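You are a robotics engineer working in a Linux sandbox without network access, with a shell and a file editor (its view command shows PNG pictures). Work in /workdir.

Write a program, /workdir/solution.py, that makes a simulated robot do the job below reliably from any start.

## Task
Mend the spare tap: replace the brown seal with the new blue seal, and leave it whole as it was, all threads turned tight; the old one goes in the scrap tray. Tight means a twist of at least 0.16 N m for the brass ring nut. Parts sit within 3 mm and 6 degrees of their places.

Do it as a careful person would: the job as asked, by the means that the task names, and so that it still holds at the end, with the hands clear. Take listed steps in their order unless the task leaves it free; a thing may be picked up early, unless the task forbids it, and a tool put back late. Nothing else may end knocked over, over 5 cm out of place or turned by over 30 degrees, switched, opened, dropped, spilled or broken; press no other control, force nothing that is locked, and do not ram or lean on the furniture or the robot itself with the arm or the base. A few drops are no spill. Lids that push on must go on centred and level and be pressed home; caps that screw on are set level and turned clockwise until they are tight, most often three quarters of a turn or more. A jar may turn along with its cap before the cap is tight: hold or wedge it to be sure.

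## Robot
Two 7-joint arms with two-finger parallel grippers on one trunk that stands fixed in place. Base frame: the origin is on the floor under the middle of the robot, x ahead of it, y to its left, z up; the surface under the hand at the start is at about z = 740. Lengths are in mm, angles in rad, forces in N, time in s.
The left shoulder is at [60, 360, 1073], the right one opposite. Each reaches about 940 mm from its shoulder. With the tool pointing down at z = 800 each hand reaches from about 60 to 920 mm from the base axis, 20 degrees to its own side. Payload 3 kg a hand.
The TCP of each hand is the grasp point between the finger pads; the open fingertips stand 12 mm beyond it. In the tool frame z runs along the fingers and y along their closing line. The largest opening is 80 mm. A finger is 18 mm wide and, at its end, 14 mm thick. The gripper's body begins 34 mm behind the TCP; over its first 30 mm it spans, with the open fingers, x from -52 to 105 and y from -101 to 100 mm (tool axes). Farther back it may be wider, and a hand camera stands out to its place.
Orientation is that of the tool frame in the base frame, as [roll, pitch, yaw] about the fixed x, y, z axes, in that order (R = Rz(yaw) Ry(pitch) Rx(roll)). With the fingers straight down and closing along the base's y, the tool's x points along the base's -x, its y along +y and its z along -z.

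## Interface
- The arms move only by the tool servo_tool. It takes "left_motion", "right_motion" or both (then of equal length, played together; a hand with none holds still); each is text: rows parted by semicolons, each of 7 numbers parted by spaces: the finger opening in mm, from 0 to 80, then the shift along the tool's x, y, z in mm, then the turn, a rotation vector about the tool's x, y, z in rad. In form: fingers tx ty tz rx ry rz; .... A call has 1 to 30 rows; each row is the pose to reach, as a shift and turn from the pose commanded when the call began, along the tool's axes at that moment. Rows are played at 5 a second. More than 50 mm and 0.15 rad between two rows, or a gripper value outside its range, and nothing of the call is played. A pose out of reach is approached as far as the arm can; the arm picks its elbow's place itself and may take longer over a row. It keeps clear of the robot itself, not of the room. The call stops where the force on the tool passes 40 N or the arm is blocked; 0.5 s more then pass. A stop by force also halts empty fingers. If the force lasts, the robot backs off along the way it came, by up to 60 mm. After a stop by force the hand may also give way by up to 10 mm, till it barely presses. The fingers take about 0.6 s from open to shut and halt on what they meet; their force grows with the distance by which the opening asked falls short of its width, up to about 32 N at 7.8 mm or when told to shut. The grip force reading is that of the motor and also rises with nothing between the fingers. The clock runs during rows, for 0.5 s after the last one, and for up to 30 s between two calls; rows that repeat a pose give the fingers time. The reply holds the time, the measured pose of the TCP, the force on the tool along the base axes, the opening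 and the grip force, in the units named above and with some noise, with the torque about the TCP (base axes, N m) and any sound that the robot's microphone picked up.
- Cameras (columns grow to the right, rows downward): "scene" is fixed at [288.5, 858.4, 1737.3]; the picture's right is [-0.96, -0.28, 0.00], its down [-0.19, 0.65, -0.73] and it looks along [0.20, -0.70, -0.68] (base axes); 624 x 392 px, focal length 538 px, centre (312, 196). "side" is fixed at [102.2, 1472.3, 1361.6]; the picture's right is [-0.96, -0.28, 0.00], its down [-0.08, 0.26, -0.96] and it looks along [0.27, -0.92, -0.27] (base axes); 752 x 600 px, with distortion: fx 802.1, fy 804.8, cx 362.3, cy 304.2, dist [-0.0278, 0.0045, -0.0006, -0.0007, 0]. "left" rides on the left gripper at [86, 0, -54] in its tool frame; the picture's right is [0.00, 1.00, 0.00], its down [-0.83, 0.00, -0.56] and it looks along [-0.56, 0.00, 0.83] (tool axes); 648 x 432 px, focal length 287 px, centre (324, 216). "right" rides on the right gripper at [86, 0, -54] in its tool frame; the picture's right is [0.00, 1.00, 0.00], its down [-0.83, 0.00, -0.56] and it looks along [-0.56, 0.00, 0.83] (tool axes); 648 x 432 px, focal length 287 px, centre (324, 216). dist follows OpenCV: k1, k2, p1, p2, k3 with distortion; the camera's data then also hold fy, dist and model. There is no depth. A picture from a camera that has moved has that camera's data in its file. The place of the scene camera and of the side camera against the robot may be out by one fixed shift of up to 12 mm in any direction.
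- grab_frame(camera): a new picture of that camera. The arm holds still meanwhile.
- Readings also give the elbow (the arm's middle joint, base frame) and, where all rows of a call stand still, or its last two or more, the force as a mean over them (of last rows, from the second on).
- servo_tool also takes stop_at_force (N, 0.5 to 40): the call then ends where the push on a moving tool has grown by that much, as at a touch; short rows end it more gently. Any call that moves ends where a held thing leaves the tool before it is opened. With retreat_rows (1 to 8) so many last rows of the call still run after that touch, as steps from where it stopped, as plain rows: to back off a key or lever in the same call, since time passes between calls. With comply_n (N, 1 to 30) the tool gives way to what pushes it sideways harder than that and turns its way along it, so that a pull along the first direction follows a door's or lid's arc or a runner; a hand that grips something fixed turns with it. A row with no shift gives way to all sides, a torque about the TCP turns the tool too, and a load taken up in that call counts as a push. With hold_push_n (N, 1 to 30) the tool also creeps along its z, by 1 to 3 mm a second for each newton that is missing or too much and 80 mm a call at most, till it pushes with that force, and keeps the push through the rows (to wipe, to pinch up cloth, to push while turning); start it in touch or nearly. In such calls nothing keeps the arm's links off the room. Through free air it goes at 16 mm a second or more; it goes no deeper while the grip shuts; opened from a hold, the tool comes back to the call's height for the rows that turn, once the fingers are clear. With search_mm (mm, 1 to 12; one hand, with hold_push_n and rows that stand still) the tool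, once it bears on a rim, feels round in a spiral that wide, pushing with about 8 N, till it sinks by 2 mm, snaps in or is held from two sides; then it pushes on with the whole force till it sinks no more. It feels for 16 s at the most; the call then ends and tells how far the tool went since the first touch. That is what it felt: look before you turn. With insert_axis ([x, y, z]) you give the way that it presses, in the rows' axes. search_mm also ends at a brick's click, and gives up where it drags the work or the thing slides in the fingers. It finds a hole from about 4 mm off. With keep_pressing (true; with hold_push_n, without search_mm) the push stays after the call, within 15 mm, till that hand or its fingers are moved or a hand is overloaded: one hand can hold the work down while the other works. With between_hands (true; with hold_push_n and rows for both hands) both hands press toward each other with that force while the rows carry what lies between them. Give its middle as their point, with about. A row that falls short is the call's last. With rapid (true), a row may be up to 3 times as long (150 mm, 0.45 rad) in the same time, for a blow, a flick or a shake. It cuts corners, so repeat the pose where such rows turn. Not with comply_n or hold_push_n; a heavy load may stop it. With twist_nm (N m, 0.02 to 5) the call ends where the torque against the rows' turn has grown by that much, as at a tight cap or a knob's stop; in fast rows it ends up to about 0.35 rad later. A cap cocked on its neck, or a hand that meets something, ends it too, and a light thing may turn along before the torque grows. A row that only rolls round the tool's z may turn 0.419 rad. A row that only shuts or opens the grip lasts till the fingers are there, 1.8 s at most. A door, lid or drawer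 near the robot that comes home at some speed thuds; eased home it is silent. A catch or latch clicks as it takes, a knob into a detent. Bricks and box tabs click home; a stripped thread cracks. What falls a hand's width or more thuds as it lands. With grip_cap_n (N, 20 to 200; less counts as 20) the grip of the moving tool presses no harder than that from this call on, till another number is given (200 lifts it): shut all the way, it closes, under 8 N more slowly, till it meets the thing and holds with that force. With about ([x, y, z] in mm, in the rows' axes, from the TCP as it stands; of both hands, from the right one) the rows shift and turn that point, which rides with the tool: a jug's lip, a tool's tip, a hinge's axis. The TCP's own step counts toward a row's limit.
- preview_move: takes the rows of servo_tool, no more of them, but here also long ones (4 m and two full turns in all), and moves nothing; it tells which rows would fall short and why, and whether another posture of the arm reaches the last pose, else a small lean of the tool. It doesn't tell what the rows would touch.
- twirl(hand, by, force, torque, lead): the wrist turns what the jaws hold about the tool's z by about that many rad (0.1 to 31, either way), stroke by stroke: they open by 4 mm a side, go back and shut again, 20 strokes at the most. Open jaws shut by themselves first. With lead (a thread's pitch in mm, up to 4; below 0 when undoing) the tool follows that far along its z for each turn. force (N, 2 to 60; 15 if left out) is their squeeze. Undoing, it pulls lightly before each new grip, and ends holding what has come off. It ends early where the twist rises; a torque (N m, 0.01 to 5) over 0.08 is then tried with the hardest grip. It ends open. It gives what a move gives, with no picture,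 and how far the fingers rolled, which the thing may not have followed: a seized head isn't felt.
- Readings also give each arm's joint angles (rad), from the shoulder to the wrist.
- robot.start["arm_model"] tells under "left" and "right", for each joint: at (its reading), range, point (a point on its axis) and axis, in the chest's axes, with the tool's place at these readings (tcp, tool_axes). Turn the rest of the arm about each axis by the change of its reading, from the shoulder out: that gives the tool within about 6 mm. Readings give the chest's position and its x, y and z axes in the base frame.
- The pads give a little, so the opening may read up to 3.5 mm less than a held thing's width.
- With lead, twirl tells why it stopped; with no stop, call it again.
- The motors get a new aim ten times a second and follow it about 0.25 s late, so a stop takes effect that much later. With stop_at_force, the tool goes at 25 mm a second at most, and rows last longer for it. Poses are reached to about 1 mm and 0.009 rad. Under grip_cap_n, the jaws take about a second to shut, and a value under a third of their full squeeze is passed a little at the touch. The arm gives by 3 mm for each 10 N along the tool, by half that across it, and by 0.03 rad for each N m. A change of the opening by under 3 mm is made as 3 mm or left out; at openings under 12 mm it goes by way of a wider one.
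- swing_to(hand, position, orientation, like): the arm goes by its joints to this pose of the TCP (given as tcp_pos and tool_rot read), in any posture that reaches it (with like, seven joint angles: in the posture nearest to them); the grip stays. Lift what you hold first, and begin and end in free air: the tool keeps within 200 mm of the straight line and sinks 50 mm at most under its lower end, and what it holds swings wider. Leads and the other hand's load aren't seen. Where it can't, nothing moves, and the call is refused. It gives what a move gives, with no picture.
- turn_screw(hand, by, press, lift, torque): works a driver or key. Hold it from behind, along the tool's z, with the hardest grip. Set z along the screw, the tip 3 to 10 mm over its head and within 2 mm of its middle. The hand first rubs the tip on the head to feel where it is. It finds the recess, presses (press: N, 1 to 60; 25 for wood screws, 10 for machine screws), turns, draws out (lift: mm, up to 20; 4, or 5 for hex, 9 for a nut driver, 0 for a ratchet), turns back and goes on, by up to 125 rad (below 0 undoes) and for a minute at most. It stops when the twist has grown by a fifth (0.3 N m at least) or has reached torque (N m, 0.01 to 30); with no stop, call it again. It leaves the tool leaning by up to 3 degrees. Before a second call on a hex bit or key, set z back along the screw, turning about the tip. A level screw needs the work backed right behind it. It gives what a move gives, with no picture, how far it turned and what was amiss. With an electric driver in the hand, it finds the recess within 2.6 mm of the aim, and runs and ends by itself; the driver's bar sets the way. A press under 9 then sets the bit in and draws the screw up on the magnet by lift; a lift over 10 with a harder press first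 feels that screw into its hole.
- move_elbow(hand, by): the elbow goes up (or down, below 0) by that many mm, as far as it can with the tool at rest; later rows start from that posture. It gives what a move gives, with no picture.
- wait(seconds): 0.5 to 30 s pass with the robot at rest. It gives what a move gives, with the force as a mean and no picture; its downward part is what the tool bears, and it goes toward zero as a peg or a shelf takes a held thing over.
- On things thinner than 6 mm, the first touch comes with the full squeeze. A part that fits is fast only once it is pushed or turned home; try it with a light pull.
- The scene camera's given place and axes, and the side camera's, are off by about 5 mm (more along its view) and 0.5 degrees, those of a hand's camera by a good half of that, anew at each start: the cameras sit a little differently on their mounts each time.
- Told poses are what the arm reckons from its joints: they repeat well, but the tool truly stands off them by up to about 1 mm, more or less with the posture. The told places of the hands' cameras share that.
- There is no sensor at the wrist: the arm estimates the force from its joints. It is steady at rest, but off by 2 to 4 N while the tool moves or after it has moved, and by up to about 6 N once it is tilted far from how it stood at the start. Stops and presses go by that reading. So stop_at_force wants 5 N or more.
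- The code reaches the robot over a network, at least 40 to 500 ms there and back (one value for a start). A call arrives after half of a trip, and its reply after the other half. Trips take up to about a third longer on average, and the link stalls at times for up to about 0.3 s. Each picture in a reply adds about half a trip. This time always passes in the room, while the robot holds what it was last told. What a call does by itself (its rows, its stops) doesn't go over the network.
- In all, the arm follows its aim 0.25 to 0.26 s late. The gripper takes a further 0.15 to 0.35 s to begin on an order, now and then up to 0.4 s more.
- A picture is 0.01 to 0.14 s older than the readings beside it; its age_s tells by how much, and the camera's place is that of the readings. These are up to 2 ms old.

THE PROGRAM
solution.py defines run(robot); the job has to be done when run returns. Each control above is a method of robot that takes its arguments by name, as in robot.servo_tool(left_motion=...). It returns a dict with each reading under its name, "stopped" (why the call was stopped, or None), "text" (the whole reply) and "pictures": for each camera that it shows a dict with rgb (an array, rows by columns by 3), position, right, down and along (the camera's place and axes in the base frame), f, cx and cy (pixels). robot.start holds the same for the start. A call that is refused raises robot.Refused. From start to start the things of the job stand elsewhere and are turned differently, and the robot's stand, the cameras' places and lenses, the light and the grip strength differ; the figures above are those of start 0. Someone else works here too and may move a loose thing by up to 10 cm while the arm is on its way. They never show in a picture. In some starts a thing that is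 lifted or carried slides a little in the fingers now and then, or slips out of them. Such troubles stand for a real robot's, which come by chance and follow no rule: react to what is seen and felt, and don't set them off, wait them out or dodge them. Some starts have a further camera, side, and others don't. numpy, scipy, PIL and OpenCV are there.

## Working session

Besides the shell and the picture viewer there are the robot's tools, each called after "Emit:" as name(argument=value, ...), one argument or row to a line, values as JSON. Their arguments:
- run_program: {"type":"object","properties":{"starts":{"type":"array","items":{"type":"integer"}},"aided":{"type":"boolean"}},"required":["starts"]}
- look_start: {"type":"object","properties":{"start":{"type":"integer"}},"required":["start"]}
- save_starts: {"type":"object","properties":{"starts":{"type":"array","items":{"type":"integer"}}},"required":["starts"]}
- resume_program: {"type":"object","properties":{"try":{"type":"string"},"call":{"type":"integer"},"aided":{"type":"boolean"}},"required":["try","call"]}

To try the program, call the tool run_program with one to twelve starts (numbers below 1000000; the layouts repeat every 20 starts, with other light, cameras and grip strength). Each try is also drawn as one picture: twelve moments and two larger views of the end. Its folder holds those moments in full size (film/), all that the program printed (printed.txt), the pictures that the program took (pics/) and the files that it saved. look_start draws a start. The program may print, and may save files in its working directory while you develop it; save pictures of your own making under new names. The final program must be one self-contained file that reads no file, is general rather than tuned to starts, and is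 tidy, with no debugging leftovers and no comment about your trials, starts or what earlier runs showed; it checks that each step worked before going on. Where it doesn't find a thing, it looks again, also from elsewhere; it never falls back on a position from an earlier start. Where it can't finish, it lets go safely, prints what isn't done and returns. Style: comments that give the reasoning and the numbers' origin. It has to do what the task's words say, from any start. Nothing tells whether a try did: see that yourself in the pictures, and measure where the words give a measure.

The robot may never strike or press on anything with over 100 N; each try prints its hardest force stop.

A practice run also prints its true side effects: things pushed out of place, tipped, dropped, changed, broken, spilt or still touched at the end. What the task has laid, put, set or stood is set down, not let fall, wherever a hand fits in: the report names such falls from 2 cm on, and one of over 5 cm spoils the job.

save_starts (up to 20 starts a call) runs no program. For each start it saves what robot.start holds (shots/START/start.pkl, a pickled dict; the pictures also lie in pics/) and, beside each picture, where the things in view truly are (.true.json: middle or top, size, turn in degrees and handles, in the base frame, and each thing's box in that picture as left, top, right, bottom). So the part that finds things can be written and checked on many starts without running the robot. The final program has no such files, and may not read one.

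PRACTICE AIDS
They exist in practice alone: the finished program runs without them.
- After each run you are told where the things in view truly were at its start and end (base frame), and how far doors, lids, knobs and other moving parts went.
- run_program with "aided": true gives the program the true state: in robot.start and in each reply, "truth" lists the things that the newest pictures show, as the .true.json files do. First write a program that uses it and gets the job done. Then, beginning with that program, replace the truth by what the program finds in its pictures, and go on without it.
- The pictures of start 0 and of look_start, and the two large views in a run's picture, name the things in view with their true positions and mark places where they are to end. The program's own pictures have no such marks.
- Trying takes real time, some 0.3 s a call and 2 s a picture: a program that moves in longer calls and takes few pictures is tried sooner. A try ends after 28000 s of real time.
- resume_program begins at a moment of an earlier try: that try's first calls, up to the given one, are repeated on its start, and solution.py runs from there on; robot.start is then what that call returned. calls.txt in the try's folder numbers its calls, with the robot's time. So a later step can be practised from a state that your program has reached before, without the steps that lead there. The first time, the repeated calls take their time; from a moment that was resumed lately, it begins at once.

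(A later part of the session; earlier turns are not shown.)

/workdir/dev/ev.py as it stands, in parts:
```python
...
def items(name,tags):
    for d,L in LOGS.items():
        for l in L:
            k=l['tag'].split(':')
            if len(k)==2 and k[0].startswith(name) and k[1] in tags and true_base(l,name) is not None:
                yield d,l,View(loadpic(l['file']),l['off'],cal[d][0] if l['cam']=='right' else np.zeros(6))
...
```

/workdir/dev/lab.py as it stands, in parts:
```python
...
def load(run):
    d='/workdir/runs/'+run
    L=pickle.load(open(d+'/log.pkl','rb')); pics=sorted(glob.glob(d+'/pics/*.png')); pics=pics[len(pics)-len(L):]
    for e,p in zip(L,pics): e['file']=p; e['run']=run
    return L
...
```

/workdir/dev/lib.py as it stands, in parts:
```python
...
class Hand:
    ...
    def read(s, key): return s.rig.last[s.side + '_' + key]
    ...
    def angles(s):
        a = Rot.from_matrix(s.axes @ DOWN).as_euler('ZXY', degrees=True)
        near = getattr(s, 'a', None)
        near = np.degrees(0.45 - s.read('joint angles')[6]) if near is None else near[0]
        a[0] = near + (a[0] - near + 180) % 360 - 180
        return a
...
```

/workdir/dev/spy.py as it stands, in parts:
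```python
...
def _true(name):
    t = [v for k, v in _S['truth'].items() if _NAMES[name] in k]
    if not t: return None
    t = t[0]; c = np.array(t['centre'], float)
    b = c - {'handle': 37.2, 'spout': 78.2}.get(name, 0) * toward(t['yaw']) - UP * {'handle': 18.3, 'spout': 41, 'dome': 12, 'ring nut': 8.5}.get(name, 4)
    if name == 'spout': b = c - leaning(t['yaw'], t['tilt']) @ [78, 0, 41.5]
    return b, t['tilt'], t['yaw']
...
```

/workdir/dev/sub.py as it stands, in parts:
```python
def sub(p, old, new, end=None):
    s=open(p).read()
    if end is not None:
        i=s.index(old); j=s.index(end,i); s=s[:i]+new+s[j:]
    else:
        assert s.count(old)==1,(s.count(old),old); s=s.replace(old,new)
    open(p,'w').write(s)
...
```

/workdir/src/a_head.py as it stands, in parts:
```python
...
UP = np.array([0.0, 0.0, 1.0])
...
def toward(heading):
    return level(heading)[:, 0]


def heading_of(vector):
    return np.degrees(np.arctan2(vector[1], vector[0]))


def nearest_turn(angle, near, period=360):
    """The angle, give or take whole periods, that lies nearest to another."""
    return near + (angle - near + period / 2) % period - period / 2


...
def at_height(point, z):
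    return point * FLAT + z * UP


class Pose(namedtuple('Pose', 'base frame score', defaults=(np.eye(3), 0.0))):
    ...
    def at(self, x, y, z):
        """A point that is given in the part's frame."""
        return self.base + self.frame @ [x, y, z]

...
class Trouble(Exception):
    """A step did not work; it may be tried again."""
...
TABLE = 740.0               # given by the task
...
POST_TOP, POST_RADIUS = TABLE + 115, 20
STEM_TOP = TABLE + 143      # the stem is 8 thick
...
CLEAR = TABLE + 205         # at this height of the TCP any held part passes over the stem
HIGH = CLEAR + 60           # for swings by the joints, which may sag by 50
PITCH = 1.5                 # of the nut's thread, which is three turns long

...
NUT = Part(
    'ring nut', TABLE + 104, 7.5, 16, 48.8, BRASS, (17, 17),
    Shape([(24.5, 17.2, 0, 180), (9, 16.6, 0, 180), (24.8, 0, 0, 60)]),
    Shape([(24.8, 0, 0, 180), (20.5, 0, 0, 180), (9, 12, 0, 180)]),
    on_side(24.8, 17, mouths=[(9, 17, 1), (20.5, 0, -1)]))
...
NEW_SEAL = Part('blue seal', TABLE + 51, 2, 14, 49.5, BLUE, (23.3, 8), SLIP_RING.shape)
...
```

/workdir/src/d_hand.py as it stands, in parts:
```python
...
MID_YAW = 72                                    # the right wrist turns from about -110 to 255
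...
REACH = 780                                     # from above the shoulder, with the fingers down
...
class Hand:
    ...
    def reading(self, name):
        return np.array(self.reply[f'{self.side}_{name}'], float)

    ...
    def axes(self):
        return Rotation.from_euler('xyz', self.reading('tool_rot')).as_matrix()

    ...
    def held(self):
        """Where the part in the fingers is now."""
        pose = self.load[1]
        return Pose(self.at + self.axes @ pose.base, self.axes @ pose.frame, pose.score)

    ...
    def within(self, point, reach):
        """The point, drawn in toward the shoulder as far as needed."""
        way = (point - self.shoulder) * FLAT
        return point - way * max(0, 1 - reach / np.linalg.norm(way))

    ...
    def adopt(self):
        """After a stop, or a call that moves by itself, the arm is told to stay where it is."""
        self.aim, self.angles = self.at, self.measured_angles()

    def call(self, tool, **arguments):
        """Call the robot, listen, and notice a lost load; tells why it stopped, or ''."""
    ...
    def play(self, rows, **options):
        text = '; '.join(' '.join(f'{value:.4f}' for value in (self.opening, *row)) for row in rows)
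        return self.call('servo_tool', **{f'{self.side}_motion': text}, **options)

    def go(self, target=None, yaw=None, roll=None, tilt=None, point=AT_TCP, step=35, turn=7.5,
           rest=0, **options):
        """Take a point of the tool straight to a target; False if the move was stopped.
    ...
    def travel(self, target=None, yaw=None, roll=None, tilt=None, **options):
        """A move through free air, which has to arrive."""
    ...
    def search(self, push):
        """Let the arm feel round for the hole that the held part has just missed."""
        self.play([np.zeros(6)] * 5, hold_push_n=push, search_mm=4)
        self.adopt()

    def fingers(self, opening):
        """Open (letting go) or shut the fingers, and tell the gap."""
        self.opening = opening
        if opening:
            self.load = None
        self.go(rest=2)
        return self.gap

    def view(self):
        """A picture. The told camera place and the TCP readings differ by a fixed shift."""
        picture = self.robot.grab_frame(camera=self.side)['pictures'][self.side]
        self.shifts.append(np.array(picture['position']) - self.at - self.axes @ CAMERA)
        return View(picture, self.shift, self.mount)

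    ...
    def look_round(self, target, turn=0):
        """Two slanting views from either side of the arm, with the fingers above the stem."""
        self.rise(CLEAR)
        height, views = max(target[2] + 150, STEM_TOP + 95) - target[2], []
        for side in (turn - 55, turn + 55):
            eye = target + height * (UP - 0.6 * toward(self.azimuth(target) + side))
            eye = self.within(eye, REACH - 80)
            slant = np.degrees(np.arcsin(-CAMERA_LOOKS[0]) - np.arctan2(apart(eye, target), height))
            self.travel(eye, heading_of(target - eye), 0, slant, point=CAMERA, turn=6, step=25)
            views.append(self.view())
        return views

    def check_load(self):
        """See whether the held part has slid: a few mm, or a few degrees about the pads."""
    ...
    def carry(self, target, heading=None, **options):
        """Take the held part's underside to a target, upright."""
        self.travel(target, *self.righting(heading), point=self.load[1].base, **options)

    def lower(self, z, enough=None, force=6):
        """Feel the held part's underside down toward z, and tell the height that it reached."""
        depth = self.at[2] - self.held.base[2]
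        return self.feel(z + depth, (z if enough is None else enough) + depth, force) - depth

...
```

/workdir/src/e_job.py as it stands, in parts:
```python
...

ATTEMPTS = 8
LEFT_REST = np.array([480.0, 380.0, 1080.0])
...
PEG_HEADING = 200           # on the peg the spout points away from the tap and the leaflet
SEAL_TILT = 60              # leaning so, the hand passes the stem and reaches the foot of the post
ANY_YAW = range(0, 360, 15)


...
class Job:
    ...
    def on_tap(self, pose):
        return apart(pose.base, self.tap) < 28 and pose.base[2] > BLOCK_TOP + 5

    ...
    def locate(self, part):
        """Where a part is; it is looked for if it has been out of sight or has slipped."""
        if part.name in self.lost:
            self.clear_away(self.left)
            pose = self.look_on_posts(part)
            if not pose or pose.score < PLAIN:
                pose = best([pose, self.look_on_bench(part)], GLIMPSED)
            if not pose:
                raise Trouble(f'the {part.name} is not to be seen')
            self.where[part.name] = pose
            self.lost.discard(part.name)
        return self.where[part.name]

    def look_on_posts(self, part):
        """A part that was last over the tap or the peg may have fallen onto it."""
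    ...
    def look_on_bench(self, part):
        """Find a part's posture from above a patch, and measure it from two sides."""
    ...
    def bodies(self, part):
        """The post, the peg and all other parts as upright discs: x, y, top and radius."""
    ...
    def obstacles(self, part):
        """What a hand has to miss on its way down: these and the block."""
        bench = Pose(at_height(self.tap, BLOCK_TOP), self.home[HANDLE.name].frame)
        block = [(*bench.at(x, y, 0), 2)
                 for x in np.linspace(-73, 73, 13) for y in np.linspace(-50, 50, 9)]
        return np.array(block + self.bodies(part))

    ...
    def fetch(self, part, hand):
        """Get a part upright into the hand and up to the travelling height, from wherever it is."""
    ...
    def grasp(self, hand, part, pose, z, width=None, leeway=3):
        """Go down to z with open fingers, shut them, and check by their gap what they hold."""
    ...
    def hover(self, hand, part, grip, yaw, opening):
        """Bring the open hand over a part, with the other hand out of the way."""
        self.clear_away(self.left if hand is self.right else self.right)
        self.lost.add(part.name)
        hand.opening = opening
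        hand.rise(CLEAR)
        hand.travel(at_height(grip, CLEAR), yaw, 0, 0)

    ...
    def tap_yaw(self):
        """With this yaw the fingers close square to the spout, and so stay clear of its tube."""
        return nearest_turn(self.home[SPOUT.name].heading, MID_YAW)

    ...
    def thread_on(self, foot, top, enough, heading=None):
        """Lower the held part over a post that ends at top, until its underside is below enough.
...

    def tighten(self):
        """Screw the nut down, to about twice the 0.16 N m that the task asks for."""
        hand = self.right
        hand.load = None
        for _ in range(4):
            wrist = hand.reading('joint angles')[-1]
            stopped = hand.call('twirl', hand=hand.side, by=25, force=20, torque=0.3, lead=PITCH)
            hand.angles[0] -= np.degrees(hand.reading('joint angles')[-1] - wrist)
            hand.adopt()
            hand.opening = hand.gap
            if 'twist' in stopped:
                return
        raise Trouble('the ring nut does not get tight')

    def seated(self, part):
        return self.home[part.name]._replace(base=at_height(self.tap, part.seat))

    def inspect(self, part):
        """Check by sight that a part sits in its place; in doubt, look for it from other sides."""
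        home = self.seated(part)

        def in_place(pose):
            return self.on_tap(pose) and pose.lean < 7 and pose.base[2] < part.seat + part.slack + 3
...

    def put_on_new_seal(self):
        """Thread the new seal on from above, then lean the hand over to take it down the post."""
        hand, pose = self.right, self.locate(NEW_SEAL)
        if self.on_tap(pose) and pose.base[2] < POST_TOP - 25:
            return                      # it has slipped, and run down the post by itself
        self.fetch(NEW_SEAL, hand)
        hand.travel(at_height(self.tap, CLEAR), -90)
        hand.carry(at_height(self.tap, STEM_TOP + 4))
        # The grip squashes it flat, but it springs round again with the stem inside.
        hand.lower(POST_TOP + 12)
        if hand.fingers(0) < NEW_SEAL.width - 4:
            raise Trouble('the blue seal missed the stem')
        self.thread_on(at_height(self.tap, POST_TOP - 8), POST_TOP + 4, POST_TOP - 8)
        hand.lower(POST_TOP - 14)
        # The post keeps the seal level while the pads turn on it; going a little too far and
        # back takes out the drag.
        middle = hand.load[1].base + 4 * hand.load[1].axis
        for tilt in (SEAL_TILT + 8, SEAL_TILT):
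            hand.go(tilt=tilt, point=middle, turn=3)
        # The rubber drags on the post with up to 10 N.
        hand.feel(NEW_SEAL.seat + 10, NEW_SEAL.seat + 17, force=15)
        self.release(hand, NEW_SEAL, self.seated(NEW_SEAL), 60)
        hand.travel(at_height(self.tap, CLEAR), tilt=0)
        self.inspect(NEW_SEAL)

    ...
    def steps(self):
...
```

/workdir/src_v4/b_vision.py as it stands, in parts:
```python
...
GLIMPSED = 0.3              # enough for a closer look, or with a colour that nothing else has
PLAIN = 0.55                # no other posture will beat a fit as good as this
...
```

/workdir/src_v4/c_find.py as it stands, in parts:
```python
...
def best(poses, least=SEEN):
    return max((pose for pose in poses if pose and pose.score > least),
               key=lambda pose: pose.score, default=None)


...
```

```bash
cd /workdir && cat > dev/slips.py <<'E'
import glob,re,sys
lo=int(sys.argv[1]) if len(sys.argv)>1 else 46
tot=0
for d in sorted(glob.glob('/workdir/runs/*')):
    n=int(d.split('/')[-1][:3])
    if n<lo: continue
    try: T=open(d+'/trace.txt').read().split('\n')
    except: continue
    if not any('find the tap' in l for l in T[:3]): continue
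    ev=[]; thr=[]
    for i,l in enumerate(T):
        if 'DROP @' in l: ev.append('DROP')
        if 'slipped' in l and l.startswith('Trying'):
            j=i-1
            while j>0 and (not re.match(r'\d+ ',T[j]) or T[j].split()[1].endswith('fingers')): j-=1
            w=T[j].split()[1].split('/')
            z=re.search(r'\[([^\]]*)\]',T[j]).group(1).split()[2]
            ev.append(re.search(r': the (.*) slipped',l).group(1)+'@'+'/'.join(w[-3:])+':'+z)
        m=re.search(r'load (.*) moved \[([^\]]*)\]',l)
        if m and m.group(1)!='spout' and abs(float(m.group(2).split()[2]))>2.5 and 'thread_on' not in T[i-2]: ev.append('slide '+m.group(1)+m.group(2).split()[2])
        if re.match(r'\d+ put_on_new_seal/lower/feel',l) and 'carry' in T[i-1]:
            thr.append(re.search(r'gap ([\d.]+)',l).group(1))
    print(d.split('/')[-1],thr,ev)
E
python dev/slips.py 46 | cut -c1-330
```

```text
046_start11 ['48.6'] []
046_start13 ['48.4'] ['slide ring nut-2.8', 'brown seal@scrap_old_seal/lift_old_seal:895.', 'brown seal@scrap_old_seal/fetch/draw_off:901.3', 'dome@fetch/pick_up/rise:842.8', 'handle@fetch/pick_up/rise:863.2']
046_start16 [] ['brown seal@scrap_old_seal/lift_old_seal:894.1', 'brown seal@scrap_old_seal/fetch/draw_off:901.2', 'brown seal@scrap_old_seal/fetch/draw_off:900.7', 'brown seal@scrap_old_seal/fetch/draw_off:897.1']
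046_start17 ['48.3'] []
046_start18 ['48.1'] ['brown seal@scrap_old_seal/lift_old_seal:891.', 'brown seal@scrap_old_seal/fetch/draw_off:899.5']
046_start6 ['48.4'] []
046_start7 ['48.1'] ['brown seal@scrap_old_seal/lift_old_seal:891.', 'handle@fetch/pick_up/rise:834.3']
046_start9 ['48.2'] ['ring nut@take_off/fetch/draw_off:891.4', 'handle@put_on/travel:944.7']
048_start1 [] []
048_start2 [] ['slide ring nut5.7']
049_start20 ['47.9'] []
049_start3 ['48.8'] []
050_start21 ['48.7'] ['handle@fetch/pick_up/rise:834.9']
050_start22 [] ['brown seal@scrap_old_seal/lift_old_seal:886.']
050_start23 ['48.5'] []
050_start24 ['49.0'] ['slide ring nut-6.4']
050_start25 ['48.2'] []
050_start26 ['48.6'] []
050_start27 ['48.3'] ['ring nut@fetch/pick_up/rise:874.6', 'ring nut@fetch/pick_up/rise:823.2']
050_start28 ['48.1'] []
050_start29 ['0.0'] ['ring nut@take_off/fetch/draw_off:903.9', 'blue seal@put_on_new_seal/lower/feel:897.3', 'blue seal@fetch/draw_off/rise:905.', 'blue seal@put_on_new_seal/fetch/draw_off:899.7', 'blue seal@put_on_new_seal/fetch/draw_off:899.9', 'blue seal@put_on_new_seal/fetch/draw_off:900.6']
050_start30 ['48.4'] []
056_start22 ['43.1', '43.1', '43.1', '43.1', '43.1', '43.1'] ['slide slip ring3.', 'blue seal@put_on_new_seal/lower/feel:881.8', 'blue seal@put_on_new_seal/lower/feel:880.7', 'blue seal@put_on_new_seal/lower/feel:881.8', 'blue seal@put_on_new_seal/lower/feel:881.6', 'blue seal@put_on_new_seal/lower/feel:880.6', 'blue seal@put_on
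056_start29 ['42.8', '42.8', '42.6', '42.9', '42.4', '42.6'] ['blue seal@put_on_new_seal/lower/feel:881.', 'blue seal@put_on_new_seal/lower/feel:881.8', 'blue seal@put_on_new_seal/lower/feel:881.2', 'blue seal@put_on_new_seal/lower/feel:880.4', 'blue seal@put_on_new_seal/lower/feel:881.3', 'blue seal@put_on_new_seal/lower/feel:8
062_start0 ['49.6', '48.6'] ['DROP', 'ring nut@take_off/park/travel:945.2', 'slide blue seal-4.5', 'DROP', 'blue seal@thread_on/carry/travel:883.3', 'DROP', 'blue seal@fetch/pick_up/rise:945.6', 'DROP', 'spout@fetch/lift_spout/rise:944.7']
062_start1 ['35.4', '36.0', '35.7', '36.5', '35.7'] ['DROP', 'ring nut@lay/carry/travel:912.1', 'DROP', 'slip ring@fetch/draw_off/rise:944.4', 'DROP', 'slip ring@fetch/draw_off/rise:926.4', 'DROP', 'blue seal@put_on_new_seal/travel:944.2', 'DROP', 'blue seal@fetch/draw_off/rise:945.3', 'blue seal@fetch/draw_off/rise:913.2', 'blu
062_start2 [] ['DROP', 'handle@take_off/park/travel:944.8']
062_start3 [] ['DROP', 'handle@take_off/park/travel:945.2']
064_start2 [] []
064_start3 [] []
064_start4 [] []
064_start5 [] []
065_start2 [] ['DROP', 'handle@lay/carry/travel:912.7', 'DROP', 'dome@take_off/park/travel:944.8']
065_start3 ['40.8', '49.0'] ['DROP', 'handle@take_off/park/travel:944.5', 'handle@fetch/pick_up/rise:872.2', 'DROP', 'dome@lay/carry/travel:911.8', 'DROP', 'slip ring@lay/carry/travel:811.3', 'DROP', 'blue seal@put_on_new_seal/travel:944.8', 'blue seal@let_go/put_aside/feel:765.5', 'DROP', 'spout@hang_spout/carry/travel:904.']
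065_start4 [] ['DROP', 'spout@hang_spout/carry/travel:927.7', 'DROP', 'spout@hang_spout/carry/travel:946.3']
065_start5 ['48.6'] ['DROP', 'handle@take_off/park/travel:944.7', 'handle@lay/carry/travel:783.3', 'ring nut@fetch/draw_off/rise:943.4', 'DROP', 'ring nut@take_off/park/travel:945.3', 'DROP', 'slip ring@fetch/draw_off/rise:930.1', 'DROP', 'slip ring@fetch/draw_off/rise:945.2', 'DROP', 'spout@hang_spout/carry/travel:945.9']
066_start31 ['48.7'] []
066_start32 ['48.3'] ['brown seal@scrap_old_seal/lift_old_seal/rise:939.2']
066_start33 ['48.0'] []
066_start34 ['48.2'] ['slide ring nut-3.1', 'dome@fetch/pick_up/rise:861.']
066_start35 ['0.0', '48.6'] ['handle@take_off/park/travel:945.2', 'brown seal@scrap_old_seal/lift_old_seal/rise:938.', 'blue seal@put_on_new_seal/travel:943.9', 'blue seal@put_on_new_seal/lower/feel:895.1']
066_start36 ['48.9'] []
066_start37 ['48.3'] ['spout@fetch/lift_spout/rise:945.8']
066_start38 ['48.2'] []
079_start40 ['48.5'] ['slide ring nut-3.6']
079_start41 ['48.5'] ['slide ring nut-8.9']
079_start42 ['48.3'] []
079_start43 ['49.0'] []
079_start46 ['48.2'] []
079_start48 ['48.8'] []
080_start44 ['48.2'] ['slide ring nut3.1']
080_start45 ['48.6'] ['slide ring nut-4.5']
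080_start47 ['0.0', '48.7'] ['blue seal@put_on_new_seal/lower/feel:895.1', 'blue seal@put_on_new_seal/travel:945.1']
080_start49 ['48.6'] []
080_start50 ['48.4'] []
080_start51 ['12.6', '7.8'] ['brown seal@scrap_old_seal/lift_old_seal:847.3', 'blue seal@put_on_new_seal/lower/feel:883.8', 'blue seal@fetch/draw_off/rise:945.5', 'blue seal@put_on_new_seal/lower/feel:893.8', 'blue seal@fetch/put_aside/travel:878.5']
080_start52 ['48.2'] []
080_start53 ['48.3'] []
080_start54 ['0.0', '48.7'] ['blue seal@put_on_new_seal/lower/feel:895.6', 'dome@fetch/pick_up/rise:862.2']
080_start55 ['48.3'] ['brown seal@scrap_old_seal/lift_old_seal:876.9', 'brown seal@fetch/draw_off/rise:915.3', 'handle@fetch/pick_up/rise:881.4', 'handle@move_aside/put_aside/rise:839.6']
```

```bash
cd /workdir && for r in 029 030 031; do echo "== $r"; cut -c1-130 runs/${r}_*/printed.txt | head -40; done; grep -l "MISS\|F[0-9-]* [0-9]" runs/05[1-9]*/printed.txt | head -3; for r in 053 054 055; do echo == $r; cut -c1-200 runs/${r}_*/printed.txt | tail -12; done
```

```text
== 029
up         gap 49.9 6.7 tcp [682.9 -45.4 887.6] ring [684.0, -51.0, 875.0] 9 dz 12.6 
crossed    gap 18.6 0.0 tcp [682.  -45.1 907.9] ring [678.0, -49.0, 853.0] 41 dz 54.9 stopped in row 3 (left hand): the held thing
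wait       gap 0.0 30.4 tcp [682.  -45.2 907.9] ring [678.0, -49.0, 853.0] 42 dz 54.9 
after      gap 0.0 30.3 tcp [682.4 -45.1 929.2] ring [678.0, -49.0, 853.0] 42 dz 76.2 
down       gap 0.0 30.1 tcp [681.8 -45.1 900. ] ring [678.0, -49.0, 853.0] 42 dz 47.0 
down       gap 0.0 30.7 tcp [682.2 -45.3 896.6] ring [678.0, -49.0, 853.0] 42 dz 43.6 
down       gap 0.0 30.2 tcp [682.4 -45.4 896.8] ring [678.0, -49.0, 853.0] 42 dz 43.8 stopped in row 2 (left hand): the force on t
down       gap 0.0 30.3 tcp [682.7 -45.6 896.8] ring [678.0, -49.0, 853.0] 42 dz 43.8 stopped in row 3 (left hand): the force on t
down       gap 0.0 30.4 tcp [682.3 -45.7 896.8] ring [678.0, -49.0, 853.0] 42 dz 43.8 stopped in row 3 (left hand): the force on t
down       gap 0.0 30.8 tcp [682.6 -45.7 896.8] ring [678.0, -49.0, 853.0] 42 dz 43.8 stopped in row 3 (left hand): the force on t
down       gap 0.0 30.8 tcp [682.1 -45.5 896.8] ring [678.0, -49.0, 853.0] 42 dz 43.8 stopped in row 3 (left hand): the force on t
down       gap 0.0 29.9 tcp [682.6 -45.7 896.8] ring [678.0, -49.0, 853.0] 42 dz 43.8 stopped in row 3 (left hand): the force on t
== 030
open       gap 62.1 0.1 tcp [501.2  71.4 755. ] ring [501.0, 71.0, 756.0] 0 dz -1.0 
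g43        gap 43.2 1.4 tcp [500.7  71.6 765. ] ring [501.0, 72.0, 762.0] 0 dz 3.0 
  wait     gap 43.5 1.0 tcp [500.7  71.6 765.1] ring [501.0, 72.0, 756.0] 0 dz 9.1 
g39        gap 38.6 0.6 tcp [500.9  71.4 764.2] ring [501.0, 72.0, 761.0] 0 dz 3.2 
  wait     gap 38.6 0.0 tcp [500.9  71.5 764.3] ring [501.0, 72.0, 756.0] 0 dz 8.3 
g35        gap 35.4 2.4 tcp [500.5  71.6 764.7] ring [501.0, 72.0, 762.0] 0 dz 2.7 
  wait     gap 35.1 0.2 tcp [500.5  71.5 764.7] ring [501.0, 72.0, 756.0] 0 dz 8.7 
g31        gap 33.6 15.5 tcp [500.7  70.9 764.5] ring [501.0, 72.0, 766.0] 0 dz -1.5 
  wait     gap 33.6 15.5 tcp [500.8  70.8 764.4] ring [501.0, 72.0, 766.0] 0 dz -1.6 
g27        gap 33.1 38.2 tcp [500.8  71.2 764.5] ring [501.0, 72.0, 765.0] 0 dz -0.5 
  wait     gap 33.1 38.2 tcp [500.8  71.3 764.3] ring [501.0, 72.0, 765.0] 0 dz -0.7 
shut in air gap 22.6 38.8 tcp [500.6  71.1 764.8] ring [500.0, 72.0, 756.0] 0 dz 8.8 
above      gap 22.6 38.7 tcp [684.3 -50.7 919.9] ring [684.0, -49.0, 911.0] 0 dz 8.9 
z895       gap 22.6 39.2 tcp [684.4 -50.  894.6] ring [685.0, -49.0, 886.0] 0 dz 8.6 
z890       gap 36.5 42.0 tcp [684.8 -49.9 890. ] ring [685.0, -49.0, 880.0] 0 dz 10.0 
z886       gap 49.6 39.0 tcp [684.8 -50.1 885.1] ring [685.0, -49.0, 875.0] 0 dz 10.1 
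z883       gap 49.6 38.7 tcp [685.  -50.2 882.4] ring [685.0, -49.0, 872.0] 0 dz 10.4 
z880       gap 49.6 39.6 tcp [684.7 -50.4 879.6] ring [685.0, -49.0, 869.0] 0 dz 10.6 
z876       gap 49.6 39.1 tcp [684.9 -50.7 875.8] ring [685.0, -49.0, 865.0] 0 dz 10.8 
z872       gap 49.6 38.5 tcp [685.  -50.1 871.9] ring [685.0, -49.0, 861.0] 0 dz 10.9 
off        gap 22.3 39.0 tcp [684.5 -50.  909.9] ring [684.0, -49.0, 896.0] 0 dz 13.9 
== 031
open       gap 62.1 0.0 tcp [499.2  75.1 766.8] ring [501.0, 71.0, 756.0] 0 off [ 4.47  0.18 10.8 ] 
shut       gap 22.6 37.9 tcp [499.3  75.2 767.3] ring [501.0, 72.0, 756.0] 0 off [ 3.62 -0.13 11.3 ] 
lift       gap 22.6 37.6 tcp [499.1  75.1 776.7] ring [501.0, 72.0, 766.0] 0 off [ 3.62 -0.35 10.7 ] 
wait       gap 22.6 38.1 tcp [499.3  75.1 776.7] ring [501.0, 72.0, 766.0] 0 off [ 3.53 -0.17 10.7 ] 
above      gap 22.6 37.6 tcp [683.7 -46.5 919. ] ring [685.0, -50.0, 908.0] 0 off [ 3.72 -0.35 11.  ] 
z900       gap 22.6 38.9 tcp [683.6 -46.7 899.8] ring [685.0, -51.0, 889.0] 0 off [ 4.52 -0.24 10.8 ] 
z890       gap 48.7 39.2 tcp [683.6 -46.5 889.8] ring [685.0, -51.0, 877.0] 24 off [ 4.71 -0.19 12.8 ] 
z886       gap 49.6 39.5 tcp [684.  -46.7 886.1] ring [685.0, -51.0, 873.0] 24 off [ 4.41  0.15 13.1 ] 
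z880       gap 49.6 39.3 tcp [684.1 -46.8 881.1] ring [685.0, -51.0, 868.0] 24 off [ 4.29  0.22 13.1 ] 
OFF [ 0.04 -1.46  3.1 ] t=254 [684.  -47.6 877.1] [104.98  -0.32  49.96] F [ 1.8 -1.9  8.4] gap 49.6 38.9  ['stops so far: 1, the 
z874       gap 49.6 38.9 tcp [684.  -47.6 877.1] ring [685.0, -52.0, 864.0] 13 off [ 4.51  0.17 13.1 ] 
STOP         t=255 [683.4 -46.4 910. ] [105.02  -0.21  49.79] F [0.1 0.1 0.5] gap 38.3 0.0 stopped in row 4 (left hand): the held 
dropped?
off        gap 38.3 0.0 tcp [683.4 -46.4 910. ] ring [680.0, -56.0, 853.0] 43 off [ 8.39  5.77 57.  ] stopped in row 4 (left hand)
== 053
  off gap 36.3 force 0.0 in hand [-49.2   0.5  56.8] z 852.0 tilt 38 None
  later gap 36.3 force 0.1 in hand [-50.8   0.5  56.4] z 852.0 tilt 38 None
  back gap 36.3 force 0.1 in hand [-13.9  -0.6  35.9] z 852.0 tilt 38 None
36 shut gap 36.3 force 0.1 in hand [ 0.7  0.3 31.2] z 852.0 tilt 38 None
  off gap 36.3 force 0.1 in hand [-48.9   0.4  56.5] z 852.0 tilt 38 None
  later gap 36.3 force 0.0 in hand [-49.5   0.7  56.3] z 852.0 tilt 38 None
  back gap 36.3 force 0.0 in hand [-13.8  -0.3  35.4] z 852.0 tilt 38 None
30 shut gap 32.9 force 8.7 in hand [ 2.1 -0.  31.8] z 853.0 tilt 32 None
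  off gap 29.8 force 0.0 in hand [-60.7  -0.1  61.2] z 853.0 tilt 32 None
  later gap 29.8 force 0.0 in hand [-61.7  -0.7  61.6] z 853.0 tilt 32 None
  back gap 29.8 force 0.1 in hand [-25.6  -0.2  40.9] z 853.0 tilt 32 None
t=400 calls=210
== 054
step 12      gap 23.6 z 912 -> 23.6 slide 8.5 in hand [-2.6 -0.2  3.5] tilt 40 | back  39.1
step 20 STOP gap 42.5 z 869 -> 42.2 slide -0.4 in hand [ 0.9  1.9 -1.9] tilt 47
t=317 calls=148
== 055
step 20      gap 23.2 z 924 -> 23.2 slide 7.7 in hand [-1.6  0.1  3.6] tilt 40
      relaxed 43.4 [-37.9   1.2  21.9]
step 12      gap 23.2 z 913 -> 23.2 slide 9.9 in hand [-5.2 -0.1  3.6] tilt 37
      relaxed 43.4 [-38.6  -5.7  24.6]
step 30 STOP gap 55.5 z 860 -> 38.8 slide 21.7 in hand [-8.9 -8.7 15. ] tilt 46
t=337 calls=160
```

```bash
cd /workdir && python - <<'E'
import json,glob
for s in (0,11,5):
    seen={}
    for f in glob.glob(f'shots/{s}/pics/*.true.json'):
        d=json.load(open(f))
        for t in (d if isinstance(d,list) else d.get('things',d)): seen[t['name']]={k:v for k,v in t.items() if k not in('box','name')}
    print(s)
    for k,v in seen.items():
        if s==0 or k in('blue seal','ring rest','foot flange') or 'leaf' in k or 'sheet' in k: print('  ',k,v)
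E
grep -n "^23[0-2] " runs/080_start51/trace.txt | cut -c1-330; for r in 056 057 058 059 060 061; do for d in runs/${r}_*; do if grep -q "MISS\|^(14" $d/printed.txt; then echo $d; cut -c1-200 $d/printed.txt | tail -12; fi; done; done
```

```text
0
   foot gasket {'centre': [685.0, 0.0, 777.0], 'size': [58.0, 58.0, 4.0], 'yaw': -90.0, 'tilt': 0, 'foot_top_z': [775.0, 779.0]}
   foot flange {'centre': [685.0, 0.0, 785.0], 'size': [58.0, 58.0, 12.0], 'yaw': -90.0, 'tilt': 0, 'foot_top_z': [779.0, 791.0]}
   blue seal {'centre': [459.0, 18.0, 756.0], 'size': [51.0, 51.0, 8.0], 'yaw': -104.0, 'tilt': 0, 'foot_top_z': [752.0, 760.0]}
   swivel spout {'centre': [621.0, 45.0, 839.0], 'size': [207.0, 51.0, 83.0], 'yaw': 145.0, 'tilt': 1, 'foot_top_z': [796.0, 883.0]}
   slip ring {'centre': [685.0, 1.0, 840.0], 'size': [51.0, 51.0, 8.0], 'yaw': -90.0, 'tilt': 0, 'foot_top_z': [835.0, 844.0]}
   dome cover {'centre': [685.0, 0.0, 856.0], 'size': [57.0, 57.0, 24.0], 'yaw': -90.0, 'tilt': 0, 'foot_top_z': [844.0, 868.0]}
   chrome handle {'centre': [685.0, -37.0, 887.0], 'size': [113.0, 38.0, 36.0], 'yaw': -90.0, 'tilt': 0, 'foot_top_z': [869.0, 906.0]}
   brown seal {'centre': [685.0, 0.0, 795.0], 'size': [51.0, 51.0, 8.0], 'yaw': -90.0, 'tilt': 0, 'foot_top_z': [791.0, 799.0]}
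   scrap {'top': [680.0, 161.0, 744.0], 'size': [124.0, 94.0], 'yaw': 17.0}
   ring rest {'centre': [476.0, 86.0, 746.0], 'size': [210.0, 34.0, 12.0], 'yaw': -104.0, 'tilt': 0, 'foot_top_z': [740.0, 752.0]}
   scrap tray {'centre': [680.0, 161.0, 751.0], 'size': [130.0, 100.0, 22.0], 'yaw': 17.0, 'tilt': 0, 'foot_top_z': [740.0, 762.0]}
   blue knob {'centre': [575.0, 490.0, 753.0], 'size': [34.0, 34.0, 27.0], 'yaw': -90.0, 'tilt': 0, 'foot_top_z': [740.0, 767.0]}
   swan neck spout {'centre': [675.0, 480.0, 810.0], 'size': [83.0, 32.0, 141.0], 'yaw': -90.0, 'tilt': 0, 'foot_top_z': [740.0, 881.0]}
   clear housing {'centre': [565.0, 580.0, 804.0], 'size': [55.0, 55.0, 128.0], 'yaw': -90.0, 'tilt': 0, 'foot_top_z': [740.0, 868.0]}
11
   foot flange {'centre': [735.0, -200.0, 785.0], 'size': [58.0, 58.0, 12.0], 'yaw': -90.0, 'tilt': 0, 'foot_top_z': [779.0, 791.0]}
   blue seal {'centre': [547.0, -148.0, 756.0], 'size': [51.0, 51.0, 8.0], 'yaw': -93.0, 'tilt': 0, 'foot_top_z': [752.0, 760.0]}
   ring rest {'centre': [551.0, -78.0, 746.0], 'size': [210.0, 34.0, 12.0], 'yaw': -93.0, 'tilt': 0, 'foot_top_z': [740.0, 752.0]}
5
   foot flange {'centre': [685.0, -100.0, 785.0], 'size': [58.0, 58.0, 12.0], 'yaw': -90.0, 'tilt': 0, 'foot_top_z': [779.0, 791.0]}
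   blue seal {'centre': [579.0, -65.0, 756.0], 'size': [51.0, 51.0, 8.0], 'yaw': -66.0, 'tilt': 0, 'foot_top_z': [752.0, 760.0]}
249:230 put_on_new_seal/_lo/locate/look_on_bench/look_down/view PIC right
250:231 put_on_new_seal/_lo/locate/look_on_bench/look_round/travel r t452 [ 68.1 -77.5 960.2] [30.5  0.1 14.7] F [-0.4 -0.1  0.3] Tz 0.06 gap 76.4 E379,-314,1124   
251:232 put_on_new_seal/_lo/locate/look_on_bench/look_round/travel r t453 [ 64.4 -83.5 959.3] [24.7 -1.1 13.9] F [ 0.  -0.2  0.6] Tz 0.08 gap 76.4 E368,-316,1171   
```

View /workdir/runs/080_start51/film.png

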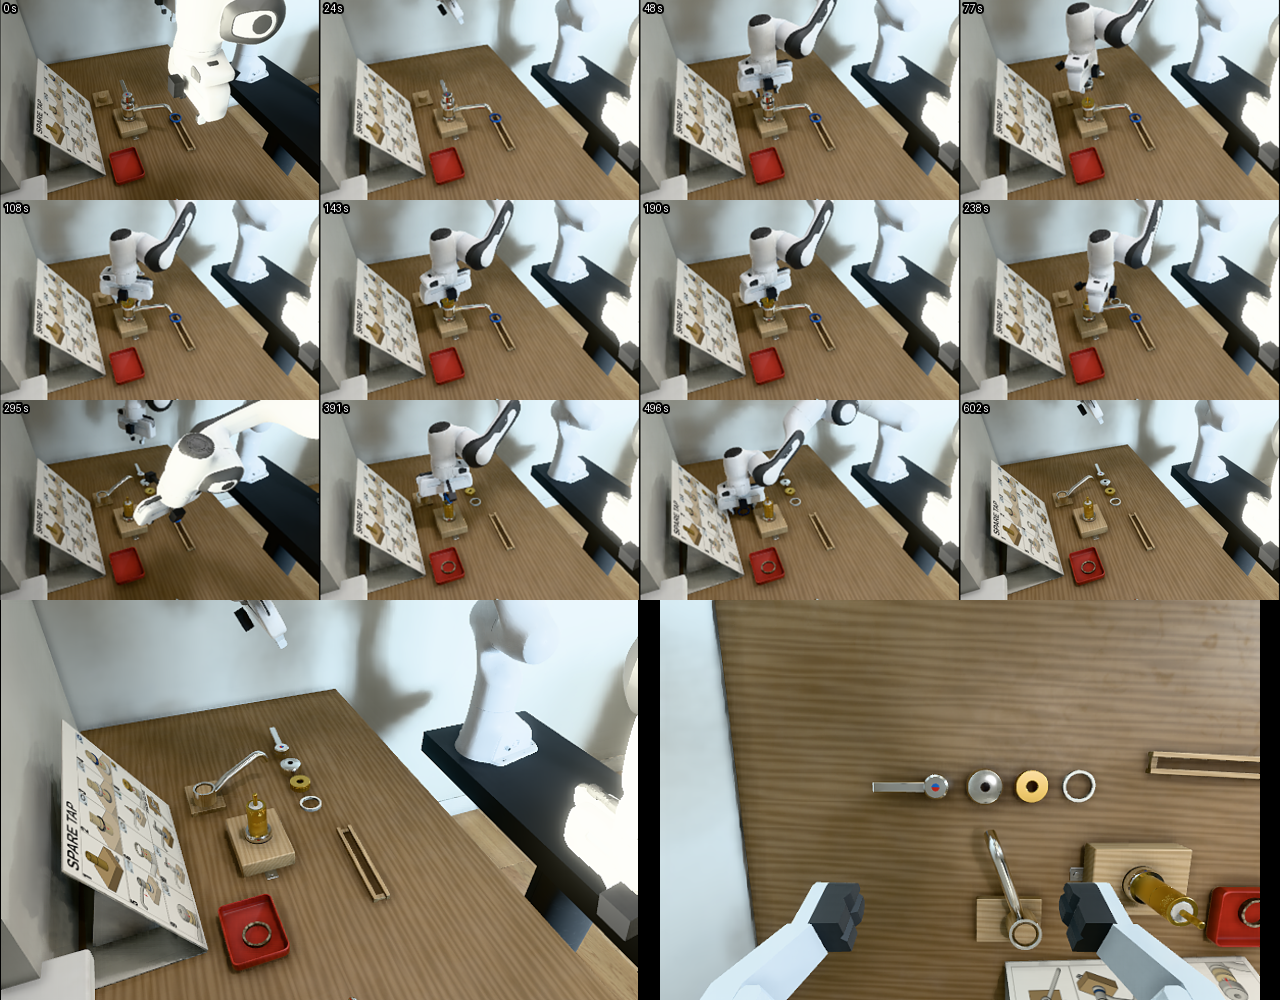

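```bash
cd /workdir && cp -r src src_v5 && cat dev/sub.py && cat > /tmp/ed.py <<'E'
exec(open('dev/sub.py').read())
sub(E, '''    def tighten(self):''', '''    def tighten(self):
        """Screw the nut down, to about twice the 0.16 N m that the task asks for."""
        hand, turns = self.right, 0
        self.where[NUT.name] = self.seated(NUT)
        for _ in range(4):
            # However the nut lay in the fingers, they take it anew: upright, centred and deep.
            z = NUT.seat + NUT.hold + PITCH * max(THREAD_TURNS - turns, 0)
            hand.fingers(NUT.width + 20)
            hand.travel(at_height(self.tap, z), self.tap_yaw(), 0, 0)
            wrist = hand.reading('joint angles')[-1]
            stopped = hand.call('twirl', hand=hand.side, by=25, force=20, torque=0.3, lead=PITCH)
            turns += abs(hand.reply['fingers rolled']) / (2 * np.pi)
            hand.angles[0] -= np.degrees(hand.reading('joint angles')[-1] - wrist)
            hand.adopt()
            hand.opening = hand.gap
            if 'twist' in stopped:
                if turns < THREAD_TURNS - 0.5:
                    raise Trouble('the ring nut has jammed on its thread')
                return
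        raise Trouble('the ring nut does not get tight')

''', '    def seated(self')
sub(A, "PITCH = 1.5                 # of the nut's thread, which is three turns long", "PITCH, THREAD_TURNS = 1.5, 3    # of the nut's thread")
sub(E, '''    def put_on_new_seal(self):''', '''    def take_from_rim(self, pose):
        """Take the new seal where it hangs on the post's rim; with the stem inside it stays round."""
        hand, grip = self.right, pose.at(0, 0, 4) + 6 * UP
        self.hover(hand, NEW_SEAL, grip, nearest_turn(heading_of(pose.axis) + 180, MID_YAW), 70)
        hand.travel(grip + 20 * UP)
        self.grasp(hand, NEW_SEAL, pose, grip[2])
        hand.go(hand.aim + 6 * UP, step=3)
        axis = at_height(self.tap, hand.aim[2])
        hand.travel(axis, SEAL_YAW, point=hand.axes.T @ (axis - hand.aim))

    def put_on_new_seal(self):
        """Thread the new seal on from above, then lean the hand over to take it down the post."""
        hand, pose = self.right, self.locate(NEW_SEAL)
        if not self.on_tap(pose):
            self.fetch(NEW_SEAL, hand)
            hand.travel(at_height(self.tap, CLEAR), SEAL_YAW)
            hand.carry(at_height(self.tap, STEM_TOP + 4))
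            # The grip squashes it flat, but it springs round again with the stem inside.
            hand.lower(POST_TOP + 12)
        elif pose.base[2] > POST_TOP - 25:
            self.take_from_rim(pose)
        else:
            return                      # it has slipped, and run down the post by itself
        if hand.fingers(0) < NEW_SEAL.width - 4:
            raise Trouble('the blue seal missed the stem')
''', "        self.thread_on(at_height(self.tap, POST_TOP - 8)")
sub(E, "SEAL_TILT = 60              # leaning so, the hand passes the stem and reaches the foot of the post\n",
"SEAL_TILT = 60              # leaning so, the hand passes the stem and reaches the foot of the post\nSEAL_YAW = -90              # the right hand then leans toward its own side\n")
sub(D, "self.play([np.zeros(6)] * 5, hold_push_n=push, search_mm=4)", "self.play([np.zeros(6)] * 5, hold_push_n=push, search_mm=4,\n                  insert_axis=(self.axes.T @ -UP).tolist())")
sub(D, "eye = self.within(eye, REACH - 80)", "eye = self.within(eye, REACH - 110)")
sub(E, '''        """What a hand has to miss on its way down: these and the block."""''', '''        """What a hand has to miss on its way down: these, the block and the leaflet's easel."""''')
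sub(E, '''        return np.array(block + self.bodies(part))''', '''        # The easel starts 143 behind the tap and slopes back; huge discs stand in for its steps.
        easel = [(*bench.at(0, 143 + 0.65 * rise + 5000, 0)[:2], TABLE + rise + 20, 5000)
                 for rise in range(0, 140, 20)]
        return np.array(block + easel + self.bodies(part))''')
sub(E, '''            pose = self.look_on_posts(part)
            if not pose or pose.score < PLAIN:
                pose = best([pose, self.look_on_bench(part)], GLIMPSED)
            if not pose:
''', '''            pose = self.look_on_posts(part)
            if not pose or pose.score < PLAIN:
                pose = best([pose, self.look_on_bench(part)], GLIMPSED)
            if not pose:
                # The overviews leave out the tap, so the next search starts there.
                self.where[part.name] = self.home[part.name]
''')
sub(E, "ATTEMPTS = 8", "ATTEMPTS = 10")
E
python /tmp/ed.py && python dev/mk.py 080_start47 "put on the blue seal" "put on the blue seal"
```

```text
def sub(p, old, new, end=None):
    s=open(p).read()
    if end is not None:
        i=s.index(old); j=s.index(end,i); s=s[:i]+new+s[j:]
    else:
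        assert s.count(old)==1,(s.count(old),old); s=s.replace(old,new)
    open(p,'w').write(s)
A,B,C,D,E=['/workdir/src/'+n for n in ('a_head.py','b_vision.py','c_find.py','d_hand.py','e_job.py')]
call 163 put on the blue seal
```

Emit:
resume_program(
  try="080_start47",
  call=163,
  aided=true,
)

```text
start 47: the program ran to its end; ended at 455 s after 36 calls; force stops 0; side effects: none; picture: runs/081_start47/film.png
truly, at the start (base frame, mm): foot gasket middle [685.0, -100.0, 777.0], turned -90.0 degrees; foot flange middle [685.0, -100.0, 785.0], turned -90.0 degrees; blue seal middle [634.0, 113.0, 756.0], turned -83.0 degrees; swivel spout middle [621.0, -55.0, 839.0], turned 145.0 degrees; slip ring middle [685.0, -100.0, 840.0], turned -90.0 degrees; dome cover middle [685.0, -100.0, 856.0], turned -90.0 degrees; chrome handle middle [685.0, -137.0, 887.0], turned -90.0 degrees; brown seal middle [685.0, -100.0, 795.0], turned -90.0 degrees; scrap top [755.0, 110.0, 744.0], turned -90.0 degrees; ring rest middle [625.0, 182.0, 746.0], turned -83.0 degrees; swan neck spout middle [675.0, 379.0, 810.0], turned -90.0 degrees; blue knob middle [575.0, 390.0, 753.0], turned -90.0 degrees; clear housing middle [565.0, 480.0, 804.0], turned -90.0 degrees
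truly, at the end (base frame, mm): foot gasket middle [685.0, -100.0, 777.0], turned -90.0 degrees; foot flange middle [685.0, -100.0, 785.0], turned -90.0 degrees; blue seal middle [685.0, -99.0, 795.0], turned 100.0 degrees; swivel spout middle [691.0, -307.0, 791.0], turned -160.0 degrees; slip ring middle [533.0, -195.0, 744.0], turned -138.0 degrees; valve cartridge middle [685.0, -100.0, 853.0], turned -90.0 degrees; brass ring nut middle [536.0, -270.0, 748.0], turned -105.0 degrees; dome cover middle [535.0, -345.0, 752.0], turned -146.0 degrees; chrome handle middle [532.0, -460.0, 758.0], turned -97.0 degrees; brown seal middle [754.0, 110.0, 748.0], turned -87.0 degrees; scrap top [755.0, 110.0, 744.0], turned -90.0 degrees; leaflet middle [925.0, -95.0, 873.0], turned -91.0 degrees; clear housing middle [565.0, 480.0, 804.0], turned -90.0 degrees; scrap tray middle [755.0, 110.0, 751.0], turned -90.0 degrees; clear housing middle [665.0, 480.0, 804.0], turned -90.0 degrees; blue knob middle [575.0, 390.0, 753.0], turned -90.0 degrees
  @174 blue seal at [-52. 213. 752.] err [-0.7 -0.4  0. ] lean 0/0 head -0/-83 score 0.80
t=454 calls=199
```

```bash
cd /workdir && cat > dev/x11.py <<'E'

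def experiment(job, robot):
    hand = job.right
    job.fetch(NEW_SEAL, hand)
    hand.travel(at_height(job.tap, CLEAR), SEAL_YAW)
    hand.carry(at_height(job.tap, STEM_TOP + 4)); hand.lower(POST_TOP + 12); hand.fingers(0)
    cases = [(0, 10, 4), (100, 5, 12), (190, 12, 10), (250, 3, 14), (45, 8, 14), (300, 11, 3)]
    for k, (head, off, h) in enumerate(cases):
        hand.check_load()
        hand.carry(at_height(job.tap, POST_TOP + 12))
        hand.carry(at_height(job.tap + off * toward(head), POST_TOP + h))
        job.where[NEW_SEAL.name] = hand.held; job.lost.add(NEW_SEAL.name)
        hand.fingers(70); hand.rise(CLEAR)
        print('case', head, off, h)
        if k == len(cases) - 1: break
        pose = job.locate(NEW_SEAL)
        if pose.base[2] < POST_TOP - 25: print('ran down'); return
        job.take_from_rim(pose)
        print(' gap', hand.fingers(0))
        job.thread_on(at_height(job.tap, POST_TOP - 8), POST_TOP + 4, POST_TOP - 8)
        hand.view(); t = _true('blue seal'); print(' threaded: tilt', hand.angles, 'true', t[0] - job.tap, t[1], 'belief', hand.held.base - job.tap, 'tcp', hand.at - job.tap)
    job.put_on_new_seal()
E
python dev/mk.py 080_start47 "put on the blue seal" dev/x11.py
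```

```text
call 163 put on the blue seal
```

Emit:
resume_program(
  try="080_start47",
  call=163,
  aided=true,
)

```text
start 47: the program ran to its end; ended at 516 s after 60 calls; force stops 0; side effects: none; picture: runs/082_start47/film.png
truly, at the start (base frame, mm): foot gasket middle [685.0, -100.0, 777.0], turned -90.0 degrees; foot flange middle [685.0, -100.0, 785.0], turned -90.0 degrees; blue seal middle [634.0, 113.0, 756.0], turned -83.0 degrees; swivel spout middle [621.0, -55.0, 839.0], turned 145.0 degrees; slip ring middle [685.0, -100.0, 840.0], turned -90.0 degrees; dome cover middle [685.0, -100.0, 856.0], turned -90.0 degrees; chrome handle middle [685.0, -137.0, 887.0], turned -90.0 degrees; brown seal middle [685.0, -100.0, 795.0], turned -90.0 degrees; scrap top [755.0, 110.0, 744.0], turned -90.0 degrees; ring rest middle [625.0, 182.0, 746.0], turned -83.0 degrees; swan neck spout middle [675.0, 379.0, 810.0], turned -90.0 degrees; blue knob middle [575.0, 390.0, 753.0], turned -90.0 degrees; clear housing middle [565.0, 480.0, 804.0], turned -90.0 degrees
truly, at the end (base frame, mm): foot gasket middle [685.0, -100.0, 777.0], turned -90.0 degrees; foot flange middle [685.0, -100.0, 785.0], turned -90.0 degrees; blue seal middle [686.0, -91.0, 852.0], turned -170.0 degrees; swivel spout middle [691.0, -307.0, 791.0], turned -160.0 degrees; slip ring middle [533.0, -195.0, 744.0], turned -138.0 degrees; valve cartridge middle [685.0, -100.0, 853.0], turned -90.0 degrees; brass ring nut middle [536.0, -270.0, 748.0], turned -105.0 degrees; dome cover middle [535.0, -345.0, 752.0], turned -146.0 degrees; chrome handle middle [532.0, -460.0, 758.0], turned -97.0 degrees; brown seal middle [754.0, 110.0, 748.0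], turned -87.0 degrees; scrap top [755.0, 110.0, 744.0], turned -90.0 degrees; clear housing middle [565.0, 480.0, 804.0], turned -90.0 degrees; ring rest middle [632.0, 184.0, 746.0], turned -80.0 degrees; clear housing middle [665.0, 480.0, 804.0], turned -90.0 degrees; blue knob middle [575.0, 390.0, 753.0], turned -90.0 degrees; swan neck spout middle [675.0, 379.0, 810.0], turned -90.0 degrees
  @174 blue seal at [-52. 213. 752.] err [-0.5 -0.4  0. ] lean 0/0 head -0/-83 score 0.80
case 0 10 4
  @196 blue seal at [  8.  -1. 849.] err [ 0.1 -0.1 -0.5] lean 37/35 head 3/97 score 0.68
 gap 49.9
 threaded: tilt [-90.   -0.1  37.1] true [ -0.1   1.1 841. ] 2 belief [ -0.1  -0.1 840.6] tcp [ -0.   -2.6 848.8]
case 100 5 12
Traceback (most recent call last):
  File "solution.py", line 1815, in run
    else: _resume(spy)
          ~~~~~~~^^^^^
  File "solution.py", line 1822, in _resume
    if 'experiment' in globals(): return experiment(job, spy)
                                         ~~~~~~~~~~^^^^^^^^^^
  File "solution.py", line 1841, in experiment
    pose = job.locate(NEW_SEAL)
  File "solution.py", line 1796, in _lo
    was = part.name in job.lost; p = _loc(job, part)
                                     ~~~~^^^^^^^^^^^
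  File "solution.py", line 1070, in locate
    pose = best([pose, self.look_on_bench(part)], GLIMPSED)
                       ~~~~~~~~~~~~~~~~~~^^^^^^
  File "solution.py", line 1113, in look_on_bench
    view = hand.look_down(place, hand.azimuth(place) + 80 * (self.setbacks % 2))
  File "solution.py", line 858, in look_down
    self.travel(at_height(self.within(place, REACH - 80), TABLE + 250), yaw, 0, 22)
    ~~~~~~~~~~~^^^^^^^^^^^^^^^^^^^^^^^^^^^^^^^^^^^^^^^^^^^^^^^^^^^^^^^^^^^^^^^^^^^^
  File "solution.py", line 794, in travel
    raise Trouble(f'the {self.side} hand cannot reach its goal')
<run_path>.Trouble: the right hand cannot reach its goal
t=516 calls=223
```

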